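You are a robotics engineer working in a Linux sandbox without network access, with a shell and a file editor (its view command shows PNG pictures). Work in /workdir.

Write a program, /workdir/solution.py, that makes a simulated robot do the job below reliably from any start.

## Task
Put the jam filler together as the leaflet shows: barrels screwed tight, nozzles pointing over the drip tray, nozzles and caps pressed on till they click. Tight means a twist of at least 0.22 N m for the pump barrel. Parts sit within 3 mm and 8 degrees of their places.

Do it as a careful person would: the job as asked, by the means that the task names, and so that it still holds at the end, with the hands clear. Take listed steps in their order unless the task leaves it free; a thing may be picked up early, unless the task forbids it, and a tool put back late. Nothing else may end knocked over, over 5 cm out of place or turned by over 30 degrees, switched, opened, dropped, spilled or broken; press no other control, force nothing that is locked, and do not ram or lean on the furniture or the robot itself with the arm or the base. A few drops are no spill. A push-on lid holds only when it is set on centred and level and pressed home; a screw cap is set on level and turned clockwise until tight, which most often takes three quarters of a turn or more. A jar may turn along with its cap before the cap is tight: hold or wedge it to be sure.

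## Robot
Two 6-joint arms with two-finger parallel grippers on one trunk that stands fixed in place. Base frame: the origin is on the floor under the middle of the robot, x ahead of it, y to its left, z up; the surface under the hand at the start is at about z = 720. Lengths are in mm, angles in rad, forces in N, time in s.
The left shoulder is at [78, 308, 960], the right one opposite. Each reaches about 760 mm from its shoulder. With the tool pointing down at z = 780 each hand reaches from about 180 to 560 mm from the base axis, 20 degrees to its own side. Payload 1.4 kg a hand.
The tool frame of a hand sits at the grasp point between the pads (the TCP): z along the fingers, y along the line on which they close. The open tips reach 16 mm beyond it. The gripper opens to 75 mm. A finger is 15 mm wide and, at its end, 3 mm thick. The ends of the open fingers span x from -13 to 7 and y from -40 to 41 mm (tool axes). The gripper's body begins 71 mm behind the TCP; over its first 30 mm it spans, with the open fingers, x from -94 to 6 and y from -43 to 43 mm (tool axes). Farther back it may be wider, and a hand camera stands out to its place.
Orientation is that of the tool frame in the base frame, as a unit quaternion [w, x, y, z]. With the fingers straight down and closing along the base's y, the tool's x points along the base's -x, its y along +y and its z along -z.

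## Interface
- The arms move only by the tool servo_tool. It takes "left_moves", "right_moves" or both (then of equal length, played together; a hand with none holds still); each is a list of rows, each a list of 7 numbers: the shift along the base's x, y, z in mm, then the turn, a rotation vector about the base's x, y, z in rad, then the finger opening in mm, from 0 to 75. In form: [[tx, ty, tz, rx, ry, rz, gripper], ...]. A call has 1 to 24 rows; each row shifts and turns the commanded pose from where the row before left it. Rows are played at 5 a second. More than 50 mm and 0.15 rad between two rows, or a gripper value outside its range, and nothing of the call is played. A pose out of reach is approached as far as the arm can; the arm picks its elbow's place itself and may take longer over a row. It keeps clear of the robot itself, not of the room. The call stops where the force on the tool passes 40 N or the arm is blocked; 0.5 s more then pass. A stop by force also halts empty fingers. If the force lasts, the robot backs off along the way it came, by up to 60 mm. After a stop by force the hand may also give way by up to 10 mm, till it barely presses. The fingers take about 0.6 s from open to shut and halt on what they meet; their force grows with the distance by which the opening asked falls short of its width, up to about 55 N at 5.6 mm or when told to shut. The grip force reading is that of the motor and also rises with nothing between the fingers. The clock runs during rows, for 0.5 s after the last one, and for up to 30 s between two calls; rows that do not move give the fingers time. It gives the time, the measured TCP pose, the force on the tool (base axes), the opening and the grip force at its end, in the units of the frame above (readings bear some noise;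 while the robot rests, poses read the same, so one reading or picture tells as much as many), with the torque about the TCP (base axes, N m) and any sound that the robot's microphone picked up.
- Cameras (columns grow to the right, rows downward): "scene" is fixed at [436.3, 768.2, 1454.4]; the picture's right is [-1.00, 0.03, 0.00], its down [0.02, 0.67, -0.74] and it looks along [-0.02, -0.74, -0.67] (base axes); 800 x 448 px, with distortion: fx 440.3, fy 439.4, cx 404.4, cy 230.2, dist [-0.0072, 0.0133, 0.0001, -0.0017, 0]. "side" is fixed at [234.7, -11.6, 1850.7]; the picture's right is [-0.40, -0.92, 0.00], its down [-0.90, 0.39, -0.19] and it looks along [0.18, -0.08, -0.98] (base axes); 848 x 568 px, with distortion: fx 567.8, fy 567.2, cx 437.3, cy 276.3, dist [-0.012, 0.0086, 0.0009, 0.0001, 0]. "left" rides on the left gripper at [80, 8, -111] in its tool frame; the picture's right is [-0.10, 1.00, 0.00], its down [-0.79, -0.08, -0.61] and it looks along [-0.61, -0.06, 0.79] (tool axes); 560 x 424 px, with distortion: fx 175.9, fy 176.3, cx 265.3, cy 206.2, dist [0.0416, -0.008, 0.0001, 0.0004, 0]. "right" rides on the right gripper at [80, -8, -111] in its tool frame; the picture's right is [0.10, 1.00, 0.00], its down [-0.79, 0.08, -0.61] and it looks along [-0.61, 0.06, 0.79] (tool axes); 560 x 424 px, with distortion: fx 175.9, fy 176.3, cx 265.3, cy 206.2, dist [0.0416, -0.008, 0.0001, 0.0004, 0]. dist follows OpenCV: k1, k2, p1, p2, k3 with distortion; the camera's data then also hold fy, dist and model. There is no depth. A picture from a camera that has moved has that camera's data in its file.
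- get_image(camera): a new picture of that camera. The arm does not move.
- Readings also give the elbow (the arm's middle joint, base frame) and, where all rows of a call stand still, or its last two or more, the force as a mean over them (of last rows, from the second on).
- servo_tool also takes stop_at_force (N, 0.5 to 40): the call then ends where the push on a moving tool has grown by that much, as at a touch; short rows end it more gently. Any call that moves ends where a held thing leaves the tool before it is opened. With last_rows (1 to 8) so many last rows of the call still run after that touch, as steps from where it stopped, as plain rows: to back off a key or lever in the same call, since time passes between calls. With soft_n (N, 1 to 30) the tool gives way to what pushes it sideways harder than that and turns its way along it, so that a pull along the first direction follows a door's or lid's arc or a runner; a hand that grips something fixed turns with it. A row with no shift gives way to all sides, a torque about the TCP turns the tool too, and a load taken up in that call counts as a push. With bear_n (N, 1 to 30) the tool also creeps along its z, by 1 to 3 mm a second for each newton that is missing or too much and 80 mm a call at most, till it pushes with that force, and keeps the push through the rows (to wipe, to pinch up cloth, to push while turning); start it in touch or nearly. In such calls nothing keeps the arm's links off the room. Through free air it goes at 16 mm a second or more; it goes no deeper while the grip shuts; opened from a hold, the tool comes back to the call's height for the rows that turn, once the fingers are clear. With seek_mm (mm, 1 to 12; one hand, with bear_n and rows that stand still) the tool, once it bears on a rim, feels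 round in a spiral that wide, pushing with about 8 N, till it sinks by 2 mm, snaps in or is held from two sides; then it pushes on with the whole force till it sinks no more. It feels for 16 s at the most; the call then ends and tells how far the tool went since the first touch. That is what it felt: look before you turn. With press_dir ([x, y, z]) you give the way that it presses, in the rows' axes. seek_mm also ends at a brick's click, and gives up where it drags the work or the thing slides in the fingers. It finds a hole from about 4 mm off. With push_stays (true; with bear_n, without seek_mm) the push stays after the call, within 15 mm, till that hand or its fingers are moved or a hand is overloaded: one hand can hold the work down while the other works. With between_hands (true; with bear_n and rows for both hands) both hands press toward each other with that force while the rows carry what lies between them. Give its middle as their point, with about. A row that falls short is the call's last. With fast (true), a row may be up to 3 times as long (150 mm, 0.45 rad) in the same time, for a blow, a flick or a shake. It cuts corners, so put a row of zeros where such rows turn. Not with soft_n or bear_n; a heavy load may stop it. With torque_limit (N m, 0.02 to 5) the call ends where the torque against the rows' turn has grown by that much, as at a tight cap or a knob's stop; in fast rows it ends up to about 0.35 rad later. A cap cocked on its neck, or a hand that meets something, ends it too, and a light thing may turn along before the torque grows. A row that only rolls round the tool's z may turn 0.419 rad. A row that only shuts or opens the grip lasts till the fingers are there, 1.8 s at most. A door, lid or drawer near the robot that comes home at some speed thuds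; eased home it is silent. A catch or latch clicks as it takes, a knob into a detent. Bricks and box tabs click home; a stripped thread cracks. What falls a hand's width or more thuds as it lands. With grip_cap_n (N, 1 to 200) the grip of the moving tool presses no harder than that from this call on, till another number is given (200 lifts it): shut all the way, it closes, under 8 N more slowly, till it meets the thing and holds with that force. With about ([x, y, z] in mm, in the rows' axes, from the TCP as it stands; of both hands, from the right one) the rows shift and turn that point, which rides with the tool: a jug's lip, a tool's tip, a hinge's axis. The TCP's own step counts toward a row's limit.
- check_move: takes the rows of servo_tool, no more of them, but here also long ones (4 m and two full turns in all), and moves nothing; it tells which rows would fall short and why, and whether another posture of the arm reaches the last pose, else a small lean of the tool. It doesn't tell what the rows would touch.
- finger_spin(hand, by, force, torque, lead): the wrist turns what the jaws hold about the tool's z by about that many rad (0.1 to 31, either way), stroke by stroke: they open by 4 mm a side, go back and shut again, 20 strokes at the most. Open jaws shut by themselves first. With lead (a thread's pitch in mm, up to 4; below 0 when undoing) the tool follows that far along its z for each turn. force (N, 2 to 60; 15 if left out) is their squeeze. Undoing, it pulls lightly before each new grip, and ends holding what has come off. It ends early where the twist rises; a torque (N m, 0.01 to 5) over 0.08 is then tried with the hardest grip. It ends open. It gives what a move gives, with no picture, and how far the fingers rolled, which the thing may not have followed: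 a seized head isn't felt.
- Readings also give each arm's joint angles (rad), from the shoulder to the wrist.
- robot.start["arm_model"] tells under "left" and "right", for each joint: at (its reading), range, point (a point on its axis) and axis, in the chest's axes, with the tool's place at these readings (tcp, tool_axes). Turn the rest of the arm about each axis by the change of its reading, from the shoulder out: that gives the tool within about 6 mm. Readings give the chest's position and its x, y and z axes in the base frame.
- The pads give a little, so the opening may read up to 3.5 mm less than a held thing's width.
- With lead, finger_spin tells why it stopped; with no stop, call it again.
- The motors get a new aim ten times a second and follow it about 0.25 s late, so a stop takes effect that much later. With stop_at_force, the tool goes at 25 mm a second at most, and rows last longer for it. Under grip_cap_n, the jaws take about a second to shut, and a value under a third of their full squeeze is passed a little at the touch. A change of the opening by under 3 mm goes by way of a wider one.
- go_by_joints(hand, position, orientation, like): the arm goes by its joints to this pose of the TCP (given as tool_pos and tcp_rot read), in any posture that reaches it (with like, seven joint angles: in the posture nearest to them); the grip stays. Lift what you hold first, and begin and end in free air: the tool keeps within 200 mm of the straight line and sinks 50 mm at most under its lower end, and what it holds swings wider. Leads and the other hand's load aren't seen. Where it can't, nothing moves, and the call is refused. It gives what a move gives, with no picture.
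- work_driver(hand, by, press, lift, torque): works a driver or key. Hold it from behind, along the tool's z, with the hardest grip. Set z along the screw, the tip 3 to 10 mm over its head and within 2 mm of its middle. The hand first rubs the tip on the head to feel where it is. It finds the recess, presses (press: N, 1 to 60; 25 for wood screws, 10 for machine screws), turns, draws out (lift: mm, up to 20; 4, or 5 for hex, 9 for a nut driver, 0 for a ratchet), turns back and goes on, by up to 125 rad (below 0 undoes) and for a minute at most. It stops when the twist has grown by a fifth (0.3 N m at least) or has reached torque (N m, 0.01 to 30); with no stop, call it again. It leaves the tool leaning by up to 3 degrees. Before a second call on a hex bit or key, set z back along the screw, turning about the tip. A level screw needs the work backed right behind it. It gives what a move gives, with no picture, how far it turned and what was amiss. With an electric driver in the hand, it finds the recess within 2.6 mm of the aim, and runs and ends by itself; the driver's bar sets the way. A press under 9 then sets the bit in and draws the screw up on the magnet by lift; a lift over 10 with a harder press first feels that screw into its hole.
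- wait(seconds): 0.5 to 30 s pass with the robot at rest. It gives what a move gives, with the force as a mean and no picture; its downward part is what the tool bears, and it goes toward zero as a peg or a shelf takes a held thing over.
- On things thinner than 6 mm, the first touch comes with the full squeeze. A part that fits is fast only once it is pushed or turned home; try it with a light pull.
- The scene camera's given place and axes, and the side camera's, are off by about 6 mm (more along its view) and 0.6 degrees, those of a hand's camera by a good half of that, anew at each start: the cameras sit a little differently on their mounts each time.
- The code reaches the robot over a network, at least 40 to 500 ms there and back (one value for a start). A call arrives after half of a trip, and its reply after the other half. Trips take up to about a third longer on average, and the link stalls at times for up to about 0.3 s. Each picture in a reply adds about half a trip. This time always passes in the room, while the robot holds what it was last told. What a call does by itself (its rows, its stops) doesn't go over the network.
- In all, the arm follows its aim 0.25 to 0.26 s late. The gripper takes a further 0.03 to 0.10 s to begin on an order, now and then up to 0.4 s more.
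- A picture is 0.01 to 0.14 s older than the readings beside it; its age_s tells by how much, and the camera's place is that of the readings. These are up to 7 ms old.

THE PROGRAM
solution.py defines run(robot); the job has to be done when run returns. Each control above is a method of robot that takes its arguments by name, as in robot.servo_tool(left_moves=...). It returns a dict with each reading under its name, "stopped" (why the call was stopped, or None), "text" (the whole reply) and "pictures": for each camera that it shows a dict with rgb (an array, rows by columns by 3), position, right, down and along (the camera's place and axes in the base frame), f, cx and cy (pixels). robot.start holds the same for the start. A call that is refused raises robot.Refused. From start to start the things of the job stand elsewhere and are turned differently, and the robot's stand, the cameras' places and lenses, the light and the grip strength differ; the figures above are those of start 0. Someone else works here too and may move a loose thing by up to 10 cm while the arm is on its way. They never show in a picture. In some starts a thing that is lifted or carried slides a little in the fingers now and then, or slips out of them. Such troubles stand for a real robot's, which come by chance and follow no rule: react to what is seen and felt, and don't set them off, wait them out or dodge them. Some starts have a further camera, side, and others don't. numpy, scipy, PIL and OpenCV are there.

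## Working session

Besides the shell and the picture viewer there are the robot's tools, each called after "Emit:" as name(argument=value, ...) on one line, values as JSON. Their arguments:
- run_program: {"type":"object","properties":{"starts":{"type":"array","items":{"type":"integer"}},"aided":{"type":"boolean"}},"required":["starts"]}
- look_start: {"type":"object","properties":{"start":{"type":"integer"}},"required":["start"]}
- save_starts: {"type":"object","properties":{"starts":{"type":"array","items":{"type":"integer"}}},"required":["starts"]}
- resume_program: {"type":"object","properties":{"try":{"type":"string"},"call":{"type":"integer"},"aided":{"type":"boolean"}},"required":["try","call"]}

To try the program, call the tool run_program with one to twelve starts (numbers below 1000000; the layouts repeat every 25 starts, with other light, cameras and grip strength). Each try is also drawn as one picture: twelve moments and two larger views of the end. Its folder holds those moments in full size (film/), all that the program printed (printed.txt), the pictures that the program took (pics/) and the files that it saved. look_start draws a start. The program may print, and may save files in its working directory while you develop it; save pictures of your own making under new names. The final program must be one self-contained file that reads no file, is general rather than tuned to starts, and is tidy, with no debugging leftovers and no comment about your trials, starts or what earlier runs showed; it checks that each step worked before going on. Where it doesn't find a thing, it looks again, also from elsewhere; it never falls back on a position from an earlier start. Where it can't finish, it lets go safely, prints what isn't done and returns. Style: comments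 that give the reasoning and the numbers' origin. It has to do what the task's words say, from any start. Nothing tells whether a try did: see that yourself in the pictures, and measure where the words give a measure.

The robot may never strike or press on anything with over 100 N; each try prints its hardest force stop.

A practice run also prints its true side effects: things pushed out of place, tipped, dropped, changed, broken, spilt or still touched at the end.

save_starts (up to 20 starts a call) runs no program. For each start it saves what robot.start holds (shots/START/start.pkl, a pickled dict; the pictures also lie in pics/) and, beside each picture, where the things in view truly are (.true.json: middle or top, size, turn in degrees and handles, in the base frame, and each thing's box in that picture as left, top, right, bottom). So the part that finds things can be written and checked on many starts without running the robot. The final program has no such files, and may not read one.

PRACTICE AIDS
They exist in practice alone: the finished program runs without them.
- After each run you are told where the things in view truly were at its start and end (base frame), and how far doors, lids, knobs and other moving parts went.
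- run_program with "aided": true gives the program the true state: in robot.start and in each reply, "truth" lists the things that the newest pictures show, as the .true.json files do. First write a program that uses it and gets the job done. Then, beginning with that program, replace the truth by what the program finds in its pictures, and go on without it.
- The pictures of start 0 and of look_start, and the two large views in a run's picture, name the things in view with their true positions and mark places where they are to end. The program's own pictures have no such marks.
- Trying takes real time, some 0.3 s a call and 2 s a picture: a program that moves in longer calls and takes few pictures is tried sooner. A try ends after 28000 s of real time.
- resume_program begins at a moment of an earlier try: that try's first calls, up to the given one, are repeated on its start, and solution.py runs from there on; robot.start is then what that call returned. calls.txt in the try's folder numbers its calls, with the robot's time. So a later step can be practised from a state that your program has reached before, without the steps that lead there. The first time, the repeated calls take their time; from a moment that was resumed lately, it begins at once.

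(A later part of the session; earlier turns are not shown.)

Emit:
run_program(starts=[195,178,179,181,182,183,184,186], aided=true)

```text
start 195: the program ran to its end; ended at 399 s after 199 calls; force stops 0; side effects: none; picture: runs/027_start195/film.png
truly, at the start (base frame, mm): drip tray middle [352.0, -220.0, 729.0], turned -94.0 degrees; pump valve middle [676.0, 3.0, 730.0], turned -127.0 degrees; seal ring middle [483.0, 187.0, 724.0], turned 90.0 degrees; piston middle [679.0, 209.0, 769.0], turned -65.0 degrees; pump valve middle [422.0, 201.0, 730.0], turned 74.0 degrees; seal ring middle [481.0, 280.0, 724.0], turned -157.0 degrees; piston middle [581.0, 307.0, 769.0], turned 39.0 degrees; push bar middle [356.0, 42.0, 732.0], turned -89.0 degrees; jam hopper middle [642.0, -253.0, 787.0], turned -97.0 degrees; follower plate middle [445.0, -166.0, 750.0], turned -89.0 degrees; hopper lid middle [410.0, 432.0, 736.0], turned 130.0 degrees; pump barrel middle [586.0, 213.0, 755.0], turned -170.0 degrees; piston cap middle [362.0, -68.0, 731.0], turned -16.0 degrees; filling nozzle middle [548.0, -185.0, 747.0], turned -97.0 degrees; pump barrel middle [691.0, 338.0, 755.0], turned -108.0 degrees; piston cap middle [358.0, -111.0, 731.0], turned -98.0 degrees
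truly, at the end (base frame, mm): drip tray middle [425.0, 1.0, 740.0], turned -90.0 degrees; pump valve middle [676.0, 3.0, 730.0], turned -127.0 degrees; seal ring middle [483.0, 187.0, 724.0], turned 90.0 degrees; piston middle [679.0, 209.0, 769.0], turned -65.0 degrees; pump valve middle [422.0, 201.0, 730.0], turned 74.0 degrees; seal ring middle [481.0, 280.0, 724.0], turned -157.0 degrees; piston middle [581.0, 307.0, 769.0], turned 39.0 degrees; push bar middle [356.0, 42.0, 732.0], turned -89.0 degrees; jam hopper middle [642.0, -253.0, 787.0], turned -97.0 degrees; follower plate middle [443.0, -166.0, 750.0], turned -89.0 degrees; hopper lid middle [410.0, 432.0, 736.0], turned 130.0 degrees; pump barrel middle [586.0, 213.0, 755.0], turned -170.0 degrees; piston cap middle [362.0, -68.0, 731.0], turned -16.0 degrees; filling nozzle middle [448.0, 22.0, 784.0], turned -89.0 degrees; pump barrel middle [691.0, 338.0, 755.0], turned -108.0 degrees; piston cap middle [358.0, -111.0, 731.0], turned -98.0 degrees
nozzle: dropped
nozzle: there is no way to get the nozzle to its place
nozzle: there is no way to get the nozzle to its place
nozzle: there is no way to get the nozzle to its place
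nozzle: there is no way to get the nozzle to its place
nozzle: there is no way to get the nozzle to its place
nozzle: there is no way to get the nozzle to its place
nozzle: there is no way to get the nozzle to its place
nozzle: there is no way to get the nozzle to its place
Not done: nozzle, valve, valve, ring, ring, barrel, barrel, piston, piston, bar, cap, cap, hopper, follower, lid

start 178: the program ran to its end; ended at 447 s after 192 calls; force stops 0; side effects: none; picture: runs/027_start178/film.png
truly, at the start (base frame, mm): drip tray middle [375.0, -329.0, 729.0], turned -62.0 degrees; pump valve middle [594.0, 147.0, 730.0], turned 5.0 degrees; seal ring middle [635.0, 290.0, 724.0], turned 45.0 degrees; piston middle [673.0, -19.0, 769.0], turned 138.0 degrees; pump valve middle [559.0, 318.0, 730.0], turned 148.0 degrees; seal ring middle [493.0, 163.0, 724.0], turned 92.0 degrees; piston middle [374.0, 313.0, 769.0], turned 150.0 degrees; push bar middle [345.0, 7.0, 732.0], turned -84.0 degrees; jam hopper middle [617.0, -246.0, 787.0], turned -99.0 degrees; follower plate middle [417.0, -201.0, 750.0], turned -5.0 degrees; hopper lid middle [489.0, 433.0, 736.0], turned -47.0 degrees; pump barrel middle [382.0, 213.0, 755.0], turned 78.0 degrees; piston cap middle [378.0, 136.0, 731.0], turned -41.0 degrees; filling nozzle middle [525.0, -176.0, 747.0], turned -99.0 degrees; pump barrel middle [499.0, 261.0, 755.0], turned -12.0 degrees; piston cap middle [338.0, -112.0, 731.0], turned 102.0 degrees
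truly, at the end (base frame, mm): drip tray middle [425.0, 0.0, 740.0], turned -90.0 degrees; pump valve middle [594.0, 147.0, 730.0], turned 5.0 degrees; seal ring middle [635.0, 290.0, 724.0], turned 45.0 degrees; piston middle [673.0, -19.0, 769.0], turned 138.0 degrees; pump valve middle [559.0, 318.0, 730.0], turned 148.0 degrees; seal ring middle [493.0, 163.0, 724.0], turned 92.0 degrees; piston middle [374.0, 313.0, 769.0], turned 150.0 degrees; push bar middle [345.0, 7.0, 732.0], turned -84.0 degrees; jam hopper middle [617.0, -246.0, 787.0], turned -99.0 degrees; follower plate middle [417.0, -201.0, 750.0], turned -5.0 degrees; hopper lid middle [489.0, 433.0, 736.0], turned -47.0 degrees; pump barrel middle [382.0, 213.0, 755.0], turned 78.0 degrees; piston cap middle [378.0, 136.0, 731.0], turned -41.0 degrees; filling nozzle middle [448.0, 22.0, 784.0], turned -90.0 degrees; pump barrel middle [499.0, 261.0, 755.0], turned -12.0 degrees; piston cap middle [338.0, -112.0, 731.0], turned 102.0 degrees
nozzle: dropped
nozzle: there is no way to get the nozzle to its place
nozzle: there is no way to get the nozzle to its place
nozzle: there is no way to get the nozzle to its place
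nozzle: there is no way to get the nozzle to its place
nozzle: there is no way to get the nozzle to its place
nozzle: there is no way to get the nozzle to its place
nozzle: there is no way to get the nozzle to its place
nozzle: there is no way to get the nozzle to its place
Not done: nozzle, valve, valve, ring, ring, barrel, barrel, piston, piston, bar, cap, cap, hopper, follower, lid

start 179: the program ran to its end; ended at 1527 s after 986 calls; force stops 0; side effects: none; picture: runs/027_start179/film.png
truly, at the start (base frame, mm): drip tray middle [346.0, -260.0, 729.0], turned -91.0 degrees; pump valve middle [317.0, 147.0, 730.0], turned -71.0 degrees; seal ring middle [404.0, 121.0, 724.0], turned 152.0 degrees; piston middle [672.0, 149.0, 769.0], turned 165.0 degrees; pump valve middle [587.0, 248.0, 730.0], turned 21.0 degrees; seal ring middle [583.0, 318.0, 724.0], turned -19.0 degrees; piston middle [672.0, 76.0, 769.0], turned -95.0 degrees; push bar middle [351.0, -44.0, 732.0], turned -84.0 degrees; jam hopper middle [650.0, -279.0, 787.0], turned -95.0 degrees; follower plate middle [451.0, -226.0, 750.0], turned -79.0 degrees; hopper lid middle [439.0, 315.0, 736.0], turned -88.0 degrees; pump barrel middle [566.0, 170.0, 755.0], turned -34.0 degrees; piston cap middle [312.0, 92.0, 731.0], turned 158.0 degrees; filling nozzle middle [553.0, -215.0, 747.0], turned -95.0 degrees; pump barrel middle [486.0, 203.0, 755.0], turned -160.0 degrees; piston cap middle [450.0, -318.0, 731.0], turned -110.0 degrees
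truly, at the end (base frame, mm): drip tray middle [426.0, -52.0, 740.0], turned -90.0 degrees; pump valve middle [514.0, 9.0, 775.0], turned -99.0 degrees; seal ring middle [514.0, 10.0, 769.0], turned 137.0 degrees; piston middle [514.0, 9.0, 836.0], turned 141.0 degrees; pump valve middle [514.0, -110.0, 775.0], turned -16.0 degrees; seal ring middle [514.0, -110.0, 769.0], turned -57.0 degrees; piston middle [514.0, -111.0, 836.0], turned -160.0 degrees; push bar middle [514.0, -51.0, 874.0], turned -90.0 degrees; jam hopper middle [588.0, -50.0, 824.0], turned -69.0 degrees; follower plate middle [590.0, -50.0, 841.0], turned -71.0 degrees; hopper lid middle [588.0, -51.0, 891.0], turned -125.0 degrees; pump barrel middle [515.0, -111.0, 808.0], turned -70.0 degrees; piston cap middle [514.0, -111.0, 881.0], turned -178.0 degrees; filling nozzle middle [447.0, -29.0, 784.0], turned -90.0 degrees; pump barrel middle [514.0, 9.0, 808.0], turned 172.0 degrees; piston cap middle [514.0, 9.0, 881.0], turned -81.0 degrees
nozzle: the nozzle slipped out of the fingers
nozzle: dropped
piston: dropped
cap: dropped

start 181: the program ran to its end; ended at 1048 s after 717 calls; force stops 0; side effects: none; picture: runs/027_start181/film.png
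truly, at the start (base frame, mm): drip tray middle [404.0, -215.0, 729.0], turned 4.0 degrees; pump valve middle [404.0, 459.0, 730.0], turned -161.0 degrees; seal ring middle [572.0, 298.0, 724.0], turned -75.0 degrees; piston middle [497.0, 334.0, 769.0], turned 11.0 degrees; pump valve middle [260.0, 90.0, 730.0], turned -163.0 degrees; seal ring middle [332.0, 468.0, 724.0], turned 28.0 degrees; piston middle [617.0, 150.0, 769.0], turned -156.0 degrees; push bar middle [302.0, 150.0, 732.0], turned -90.0 degrees; jam hopper middle [580.0, -70.0, 787.0], turned -90.0 degrees; follower plate middle [362.0, -63.0, 750.0], turned -95.0 degrees; hopper lid middle [513.0, 439.0, 736.0], turned -144.0 degrees; pump barrel middle [398.0, 308.0, 755.0], turned -76.0 degrees; piston cap middle [303.0, 31.0, 731.0], turned 60.0 degrees; filling nozzle middle [478.0, -15.0, 747.0], turned -90.0 degrees; pump barrel middle [286.0, 272.0, 755.0], turned -97.0 degrees; piston cap middle [377.0, -144.0, 731.0], turned -74.0 degrees
truly, at the end (base frame, mm): drip tray middle [376.0, 151.0, 740.0], turned 90.0 degrees; pump valve middle [465.0, 209.0, 775.0], turned 161.0 degrees; seal ring middle [464.0, 90.0, 769.0], turned -135.0 degrees; piston middle [465.0, 210.0, 836.0], turned 12.0 degrees; seal ring middle [466.0, 210.0, 769.0], turned 20.0 degrees; piston middle [384.0, 362.0, 731.0], turned -8.0 degrees; push bar middle [302.0, 150.0, 732.0], turned -90.0 degrees; jam hopper middle [580.0, -70.0, 787.0], turned -90.0 degrees; follower plate middle [362.0, -63.0, 750.0], turned -95.0 degrees; hopper lid middle [513.0, 439.0, 736.0], turned -144.0 degrees; pump barrel middle [465.0, 210.0, 808.0], turned -97.0 degrees; piston cap middle [303.0, 31.0, 731.0], turned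 60.0 degrees; filling nozzle middle [398.0, 172.0, 784.0], turned -91.0 degrees; pump barrel middle [465.0, 90.0, 808.0], turned -80.0 degrees; piston cap middle [377.0, -144.0, 731.0], turned -74.0 degrees; filling nozzle middle [398.0, 128.0, 784.0], turned -90.0 degrees
piston: dropped
piston: the piston can't be set in as it is held
piston: the piston can't be set in as it is held
piston: the piston can't be set in as it is held
piston: the piston can't be set in as it is held
piston: the piston can't be set in as it is held
piston: the left hand met something
piston: the piston can't be set in as it is held
Not done: piston, bar, cap, cap, hopper, follower, lid

start 182: the program ran to its end; ended at 1983 s after 981 calls; force stops 0; side effects: none; picture: runs/027_start182/film.png
truly, at the start (base frame, mm): drip tray middle [295.0, -252.0, 729.0], turned 106.0 degrees; pump valve middle [310.0, 252.0, 730.0], turned -169.0 degrees; seal ring middle [378.0, 135.0, 724.0], turned -101.0 degrees; piston middle [360.0, 227.0, 769.0], turned 178.0 degrees; pump valve middle [304.0, 173.0, 730.0], turned -95.0 degrees; seal ring middle [284.0, 79.0, 724.0], turned -152.0 degrees; piston middle [608.0, 310.0, 769.0], turned 174.0 degrees; push bar middle [305.0, -94.0, 732.0], turned -87.0 degrees; jam hopper middle [598.0, -257.0, 787.0], turned -91.0 degrees; follower plate middle [398.0, -223.0, 750.0], turned -91.0 degrees; hopper lid middle [505.0, 429.0, 736.0], turned 5.0 degrees; pump barrel middle [634.0, 87.0, 755.0], turned 151.0 degrees; piston cap middle [496.0, 246.0, 731.0], turned -74.0 degrees; filling nozzle middle [497.0, -200.0, 747.0], turned -91.0 degrees; pump barrel middle [557.0, 153.0, 755.0], turned 82.0 degrees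; piston cap middle [377.0, -362.0, 731.0], turned -15.0 degrees
truly, at the end (base frame, mm): drip tray middle [376.0, -50.0, 740.0], turned 90.0 degrees; pump valve middle [465.0, -110.0, 775.0], turned 161.0 degrees; seal ring middle [466.0, 10.0, 769.0], turned -108.0 degrees; piston middle [465.0, 10.0, 836.0], turned 155.0 degrees; pump valve middle [465.0, 9.0, 775.0], turned 3.0 degrees; seal ring middle [466.0, -110.0, 769.0], turned 178.0 degrees; piston middle [465.0, -111.0, 836.0], turned -93.0 degrees; push bar middle [365.0, 215.0, 731.0], turned 2.0 degrees; jam hopper middle [598.0, -257.0, 787.0], turned -91.0 degrees; follower plate middle [396.0, -225.0, 750.0], turned -90.0 degrees; hopper lid middle [505.0, 429.0, 736.0], turned 5.0 degrees; pump barrel middle [465.0, -110.0, 808.0], turned 114.0 degrees; piston cap middle [496.0, 246.0, 731.0], turned -74.0 degrees; filling nozzle middle [398.0, -28.0, 784.0], turned -90.0 degrees; pump barrel middle [465.0, 10.0, 808.0], turned 30.0 degrees; piston cap middle [377.0, -362.0, 731.0], turned -15.0 degrees
nozzle: dropped
valve: the left hand can't reach there
barrel: the barrel isn't where it was
piston: dropped
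bar: the bar slipped out of the fingers
bar: the bar doesn't go in
bar: the left hand met something
bar: there is no way to get the bar to its place
bar: there is no way to get the bar to its place
bar: there is no way to get the bar to its place
bar: there is no way to get the bar to its place
bar: there is no way to get the bar to its place
Not done: bar, cap, cap, hopper, follower, lid

start 183: the program ran to its end; ended at 1411 s after 925 calls; force stops 0; side effects: none; picture: runs/027_start183/film.png
truly, at the start (base frame, mm): drip tray middle [396.0, -177.0, 729.0], turned -163.0 degrees; pump valve middle [390.0, 270.0, 730.0], turned 71.0 degrees; seal ring middle [370.0, 362.0, 724.0], turned 170.0 degrees; piston middle [560.0, 511.0, 769.0], turned -84.0 degrees; pump valve middle [343.0, 236.0, 730.0], turned -95.0 degrees; seal ring middle [498.0, 292.0, 724.0], turned -103.0 degrees; piston middle [740.0, 322.0, 769.0], turned 51.0 degrees; push bar middle [347.0, -13.0, 732.0], turned -77.0 degrees; jam hopper middle [630.0, -170.0, 787.0], turned -90.0 degrees; follower plate middle [418.0, -312.0, 750.0], turned 39.0 degrees; hopper lid middle [468.0, 392.0, 736.0], turned -101.0 degrees; pump barrel middle [496.0, 216.0, 755.0], turned -102.0 degrees; piston cap middle [607.0, 354.0, 731.0], turned 14.0 degrees; filling nozzle middle [528.0, -115.0, 747.0], turned -90.0 degrees; pump barrel middle [609.0, 284.0, 755.0], turned -2.0 degrees; piston cap middle [412.0, -90.0, 731.0], turned 143.0 degrees
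truly, at the end (base frame, mm): drip tray middle [425.0, 51.0, 740.0], turned -90.0 degrees; pump valve middle [514.0, -10.0, 775.0], turned 41.0 degrees; seal ring middle [515.0, 110.0, 769.0], turned 110.0 degrees; piston middle [515.0, -10.0, 836.0], turned 28.0 degrees; pump valve middle [514.0, 110.0, 775.0], turned -102.0 degrees; seal ring middle [514.0, -11.0, 769.0], turned 167.0 degrees; piston middle [515.0, 110.0, 836.0], turned 41.0 degrees; push bar middle [515.0, 51.0, 874.0], turned -90.0 degrees; jam hopper middle [588.0, 50.0, 824.0], turned -66.0 degrees; follower plate middle [590.0, 50.0, 841.0], turned 69.0 degrees; hopper lid middle [589.0, 49.0, 891.0], turned -137.0 degrees; pump barrel middle [515.0, 110.0, 808.0], turned -131.0 degrees; piston cap middle [515.0, 110.0, 881.0], turned -8.0 degrees; filling nozzle middle [448.0, 73.0, 784.0], turned -91.0 degrees; pump barrel middle [515.0, -10.0, 808.0], turned -47.0 degrees; piston cap middle [515.0, -10.0, 881.0], turned 8.0 degrees
nozzle: dropped
nozzle: the barrel isn't where it was
piston: dropped
piston: the piston slipped out of the fingers
bar: the hopper isn't where it was
cap: dropped

start 184: the program ran to its end; ended at 1236 s after 718 calls; force stops 0; side effects: none; picture: runs/027_start184/film.png
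truly, at the start (base frame, mm): drip tray middle [380.0, -310.0, 729.0], turned -30.0 degrees; pump valve middle [293.0, 374.0, 730.0], turned -30.0 degrees; seal ring middle [369.0, 374.0, 724.0], turned -29.0 degrees; piston middle [642.0, 126.0, 769.0], turned -123.0 degrees; pump valve middle [258.0, -12.0, 730.0], turned 130.0 degrees; seal ring middle [425.0, 244.0, 724.0], turned 46.0 degrees; piston middle [283.0, 439.0, 769.0], turned -37.0 degrees; push bar middle [305.0, 13.0, 732.0], turned -88.0 degrees; jam hopper middle [604.0, -178.0, 787.0], turned -87.0 degrees; follower plate middle [386.0, -127.0, 750.0], turned -105.0 degrees; hopper lid middle [501.0, 480.0, 736.0], turned -77.0 degrees; pump barrel middle [331.0, 240.0, 755.0], turned 2.0 degrees; piston cap middle [287.0, 147.0, 731.0], turned 22.0 degrees; filling nozzle middle [500.0, -127.0, 747.0], turned -87.0 degrees; pump barrel middle [522.0, 332.0, 755.0], turned -131.0 degrees; piston cap middle [296.0, -172.0, 731.0], turned -135.0 degrees
truly, at the end (base frame, mm): drip tray middle [377.0, 49.0, 740.0], turned 91.0 degrees; pump valve middle [465.0, -9.0, 775.0], turned -162.0 degrees; seal ring middle [465.0, -10.0, 769.0], turned 169.0 degrees; piston middle [683.0, -64.0, 731.0], turned -140.0 degrees; pump valve middle [465.0, 109.0, 775.0], turned 86.0 degrees; seal ring middle [465.0, 109.0, 769.0], turned 31.0 degrees; piston middle [464.0, 110.0, 836.0], turned -127.0 degrees; push bar middle [305.0, 13.0, 732.0], turned -88.0 degrees; jam hopper middle [604.0, -178.0, 787.0], turned -87.0 degrees; follower plate middle [386.0, -127.0, 750.0], turned -105.0 degrees; hopper lid middle [501.0, 480.0, 736.0], turned -77.0 degrees; pump barrel middle [465.0, -10.0, 808.0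], turned -34.0 degrees; piston cap middle [287.0, 147.0, 731.0], turned 22.0 degrees; filling nozzle middle [398.0, 28.0, 784.0], turned -90.0 degrees; pump barrel middle [465.0, 110.0, 808.0], turned 147.0 degrees; piston cap middle [296.0, -172.0, 731.0], turned -135.0 degrees
valve: the left hand can't reach there
valve: the valve slipped out of the fingers
ring: the ring isn't where it was
piston: dropped
piston: there is no way to get the piston to its place
piston: there is no way to get the piston to its place
piston: there is no way to get the piston to its place
piston: there is no way to get the piston to its place
piston: there is no way to get the piston to its place
piston: there is no way to get the piston to its place
piston: there is no way to get the piston to its place
Not done: piston, bar, cap, cap, hopper, follower, lid

start 186: the program ran to its end; ended at 383 s after 200 calls; force stops 0; side effects: none; picture: runs/027_start186/film.png
truly, at the start (base frame, mm): drip tray middle [307.0, -239.0, 729.0], turned -70.0 degrees; pump valve middle [260.0, 28.0, 730.0], turned 13.0 degrees; seal ring middle [544.0, 326.0, 724.0], turned -7.0 degrees; piston middle [640.0, -31.0, 769.0], turned -137.0 degrees; pump valve middle [299.0, 355.0, 730.0], turned 164.0 degrees; seal ring middle [446.0, 153.0, 724.0], turned -167.0 degrees; piston middle [465.0, 260.0, 769.0], turned -155.0 degrees; push bar middle [302.0, 0.0, 732.0], turned -90.0 degrees; jam hopper middle [597.0, -248.0, 787.0], turned -98.0 degrees; follower plate middle [407.0, -220.0, 750.0], turned -90.0 degrees; hopper lid middle [457.0, 439.0, 736.0], turned -155.0 degrees; pump barrel middle [598.0, 209.0, 755.0], turned -33.0 degrees; piston cap middle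 [309.0, 193.0, 731.0], turned 175.0 degrees; filling nozzle middle [504.0, -180.0, 747.0], turned -98.0 degrees; pump barrel middle [397.0, 251.0, 755.0], turned 77.0 degrees; piston cap middle [344.0, -362.0, 731.0], turned 131.0 degrees
truly, at the end (base frame, mm): drip tray middle [376.0, 1.0, 740.0], turned -90.0 degrees; pump valve middle [260.0, 28.0, 730.0], turned 13.0 degrees; seal ring middle [544.0, 326.0, 724.0], turned -7.0 degrees; piston middle [640.0, -31.0, 769.0], turned -137.0 degrees; pump valve middle [299.0, 355.0, 730.0], turned 164.0 degrees; seal ring middle [446.0, 153.0, 724.0], turned -167.0 degrees; piston middle [465.0, 260.0, 769.0], turned -155.0 degrees; push bar middle [302.0, 0.0, 732.0], turned -90.0 degrees; jam hopper middle [597.0, -248.0, 787.0], turned -98.0 degrees; follower plate middle [407.0, -220.0, 750.0], turned -90.0 degrees; hopper lid middle [457.0, 439.0, 736.0], turned -155.0 degrees; pump barrel middle [598.0, 209.0, 755.0], turned -33.0 degrees; piston cap middle [309.0, 193.0, 731.0], turned 175.0 degrees; filling nozzle middle [398.0, 22.0, 784.0], turned -90.0 degrees; pump barrel middle [397.0, 251.0, 755.0], turned 77.0 degrees; piston cap middle [344.0, -362.0, 731.0], turned 131.0 degrees
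nozzle: dropped
nozzle: there is no way to get the nozzle to its place
nozzle: there is no way to get the nozzle to its place
nozzle: there is no way to get the nozzle to its place
nozzle: there is no way to get the nozzle to its place
nozzle: there is no way to get the nozzle to its place
nozzle: there is no way to get the nozzle to its place
nozzle: there is no way to get the nozzle to its place
nozzle: there is no way to get the nozzle to its place
Not done: nozzle, valve, valve, ring, ring, barrel, barrel, piston, piston, bar, cap, cap, hopper, follower, lid
```

```bash
cd /workdir; cat > dev/lg.sh <<'E'
#!/bin/bash
# lg.sh run from-pattern count
grep -v '^[0-9]*      \.\|    home\|   find\|vantage\|mount\|trace \|by hand\|aimed\|pushed\|rested\|lowered\|stroke' /workdir/runs/$1/log.txt | grep -A${3:-20} -m${4:-1} "$2" | cut -c1-${W:-190}
E
chmod +x dev/lg.sh; for s in 195 178 186; do dev/lg.sh 027_start$s DROPPED 9; done; echo; dev/lg.sh 027_start184 "DROPPED" 10;  dev/lg.sh 027_start181 "DROPPED" 32
```

```text
69 DROPPED nozzle [ 528.8 -124.7  867.7]
69 TROUBLE dropped [([549.0, -185.0, 747.0], [730.0, 764.0], 0)]
81    enter nozzle 57/0.08 lean 0 [449.4  19.7 784.4] 
81    enter nozzle 71/0.05 lean 0 [449.9 -23.  785.7] 
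81    enter nozzle 65/0.02 lean 0 [ 537.1 -295.5  748.1] 
81    suspects nozzle [[455.0, -183.0, 735.0], [447.0, -183.0, 756.0], [602.0, 576.0, 759.0], [525.0, 370.0, 838.0], [519.0, 348.0, 846.0]]
85    close nozzle fallen 0.59 standing [0.28]
85    enter nozzle 81/0.68 lean 176 [ 484.1 -179.5  743.8] 
85 TROUBLE (surveyed) [([549.0, -185.0, 747.0], [730.0, 764.0], 0)]
85 ### 1 nozzle right tilt 35 cost 1.8 at [ 576.4 -189.4  729.3] lean 1 
63 DROPPED nozzle [ 532.5 -126.7  872.7]
63 TROUBLE dropped [([525.0, -176.0, 747.0], [730.0, 764.0], 0)]
75    enter nozzle 75/0.07 lean 1 [452.5  21.4 785.2] 
75    enter nozzle 89/0.03 lean 1 [453.4 -21.9 786. ] 
75    enter nozzle 81/0.01 lean 0 [ 510.1 -285.7  749.9] 
75    suspects nozzle [[547.0, -254.0, 736.0], [538.0, -255.0, 756.0], [402.0, 590.0, 759.0], [475.0, 598.0, 759.0], [549.0, 589.0, 758.0]]
79    close nozzle fallen 0.67 standing [0.44]
79    enter nozzle 93/0.80 lean 175 [ 564.  -275.1  744.7] 
79 TROUBLE (surveyed) [([525.0, -176.0, 747.0], [730.0, 764.0], 0)]
79 ### 1 nozzle right tilt 35 cost 1.8 at [ 555.6 -180.6  729.1] lean 1 
68 DROPPED nozzle [456.6 -66.7 861.2]
68 TROUBLE dropped [([504.0, -180.0, 747.0], [730.0, 764.0], 0)]
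81    enter nozzle 88/0.07 lean 0 [389.1  10.5 784.2] 
81    enter nozzle 88/0.07 lean 0 [388.5 -32.9 782.1] 
81    enter nozzle 71/0.04 lean 1 [ 476.  -299.2  744.6] 
81    suspects nozzle [[361.0, -121.0, 732.0], [453.0, 137.0, 736.0]]
85    close nozzle fallen 0.72 standing [0.44]
85    enter nozzle 107/0.81 lean 176 [ 384.6 -135.3  737.8] 
85 TROUBLE (surveyed) [([504.0, -180.0, 747.0], [730.0, 764.0], 0)]
85 ### 1 nozzle right tilt 35 cost 1.8 at [ 518.2 -195.8  729. ] lean 1 

611 DROPPED piston [484.3 -10.  942.2]
611 TROUBLE dropped [([676.0, -71.0, 731.0], [702.0, 761.0], 99), ([464.0, 110.0, 836.0], [787.0, 885.0], 0)]
627    enter piston 51/0.12 lean 0 [462.6 -12.6 835.7] 
627    suspects piston [[654.0, -39.0, 738.0]]
632    close piston fallen 0.61 standing [0.35]
632    enter piston 71/0.68 lean 99 [680.3 -68.9 730.5] d[2.7 4.9] z-15 tilt99
632 TROUBLE (surveyed) [([683.0, -64.0, 731.0], [705.0, 758.0], 99), ([464.0, 110.0, 836.0], [787.0, 885.0], 0)]
632 TROUBLE there is no way to get the piston to its place [([683.0, -64.0, 731.0], [705.0, 758.0], 99), ([464.0, 110.0, 836.0], [787.0, 885.0], 0)]
643 TROUBLE (surveyed) [([683.0, -64.0, 731.0], [705.0, 758.0], 99), ([464.0, 110.0, 836.0], [787.0, 885.0], 0)]
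643 TROUBLE there is no way to get the piston to its place [([683.0, -64.0, 731.0], [705.0, 758.0], 99), ([464.0, 110.0, 836.0], [787.0, 885.0], 0)]
659 TROUBLE (surveyed) [([683.0, -64.0, 731.0], [705.0, 758.0], 99), ([464.0, 110.0, 836.0], [787.0, 885.0], 0)]
497 DROPPED piston [578.5 120.8 920.3]
497 TROUBLE dropped [([465.0, 210.0, 836.0], [787.0, 885.0], 0), ([585.0, 118.0, 908.0], [857.0, 958.0], 5)]
509    enter piston 36/0.13 lean 0 [468.7  89.2 834.6] 
509    suspects piston [[610.0, 149.0, 742.0], [695.0, 55.0, 792.0], [601.0, 157.0, 763.0], [688.0, 261.0, 787.0], [707.0, 165.0, 806.0]]
513    close piston fallen 0.68 standing [0.27]
513    enter piston 175/0.82 lean 99 [629.5 184.1 730.4] d[-1.5 -0.1] z-17 tilt99
513 TROUBLE (surveyed) [([465.0, 210.0, 836.0], [787.0, 885.0], 0), ([628.0, 184.0, 731.0], [703.0, 760.0], 99)]
513 ### 10 piston left tilt 90 cost 10.9 at [608.4 140.5 738.3] lean 99 
528 TROUBLE the piston can't be set in as it is held [([465.0, 210.0, 836.0], [787.0, 885.0], 0), ([627.0, 183.0, 770.0], [741.0, 798.0], 99)]
546   put down t812 off[  8.8 265.1] z21.5 lean[ -0.6 -56.3] part 61/0.82 filler 0.83/58 L0 F[3.7, -0.5, 0.8] w12.8  | d[-2.1  2.1] z-17 tilt98
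549    SHIFTED piston 61/0.32>66/0.73 [-9.9 -1.1  0.2  0.1 -0.   1.3] d[-2.   2.2] z-19 tilt99
549 TROUBLE (surveyed) [([465.0, 210.0, 836.0], [787.0, 885.0], 0), ([378.0, 368.0, 731.0], [701.0, 761.0], 99)]
549 ### 10 piston left tilt 90 cost 9.5 at [375.4 414.1 738.6] lean 99 
559 TROUBLE the piston can't be set in as it is held [([465.0, 210.0, 836.0], [787.0, 885.0], 0), ([378.0, 368.0, 773.0], [744.0, 803.0], 99)]
577   put down t856 off[ 10.3 260.8] z20.3 lean[ -0.4 -56.6] part 62/0.82 filler 0.90/55 L0 F[-0.1, -0.9, 3.5] w13.0  | d[-3.1  1.9] z-16 tilt96
580 TROUBLE (surveyed) [([465.0, 210.0, 836.0], [787.0, 885.0], 0), ([383.0, 362.0, 731.0], [701.0, 761.0], 99)]
580 ### 10 piston left tilt 90 cost 10.4 at [385.7 409.1 738.5] lean 99 
590 TROUBLE the piston can't be set in as it is held [([465.0, 210.0, 836.0], [787.0, 885.0], 0), ([384.0, 362.0, 773.0], [743.0, 804.0], 99)]
608   put down t898 off[ 10.1 263. ] z20.3 lean[ -0.3 -56.5] part 62/0.83 filler 0.92/55 L0 F[-1.5, -0.6, 0.5] w12.9  | d[-2.5  1.7] z-13 tilt97
611 TROUBLE (surveyed) [([465.0, 210.0, 836.0], [787.0, 885.0], 0), ([383.0, 364.0, 731.0], [705.0, 758.0], 99)]
611 ### 10 piston left tilt 90 cost 11.3 at [384.6 411.3 738.5] lean 99 
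621 TROUBLE the piston can't be set in as it is held [([465.0, 210.0, 836.0], [787.0, 885.0], 0), ([386.0, 365.0, 774.0], [747.0, 800.0], 99)]
640   put down t942 off[ 11.7 262.4] z20.0 lean[ -0.4 -56.5] part 62/0.82 filler 0.90/56 L0 F[-1.1, -0.8, -0.3] w12.9  | d[-1.8  2.2] z-13 tilt97
643 TROUBLE (surveyed) [([465.0, 210.0, 836.0], [787.0, 885.0], 0), ([385.0, 364.0, 731.0], [705.0, 758.0], 99)]
643 ### 10 piston left tilt 90 cost 12.2 at [386.4 411.4 738.5] lean 99 
654 TROUBLE the piston can't be set in as it is held [([465.0, 210.0, 836.0], [787.0, 885.0], 0), ([384.0, 364.0, 774.0], [748.0, 801.0], 99)]
671   put down t985 off[ 10.9 260.9] z20.2 lean[ -0.3 -56.6] part 61/0.84 filler 0.90/56 L0 F[0.8, -0.3, 1.9] w12.6  | d[-1.7  1.9] z-15 tilt96
675 TROUBLE (surveyed) [([465.0, 210.0, 836.0], [787.0, 885.0], 0), ([384.0, 362.0, 731.0], [701.0, 761.0], 99)]
675 ### 10 piston left tilt 80 cost 10.4 at [385.4 409.3 738.5] lean 99 
682 TROUBLE the left hand met something [([465.0, 210.0, 836.0], [787.0, 885.0], 0), ([384.0, 362.0, 731.0], [701.0, 761.0], 99)]
693 TROUBLE (surveyed) [([465.0, 210.0, 836.0], [787.0, 885.0], 0), ([384.0, 362.0, 731.0], [701.0, 761.0], 99)]
693 ### 10 piston left tilt 90 cost 13.4 at [385.9 408.5 739. ] lean 99 
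704 TROUBLE the piston can't be set in as it is held [([465.0, 210.0, 836.0], [787.0, 885.0], 0), ([385.0, 363.0, 774.0], [744.0, 804.0], 99)]
```

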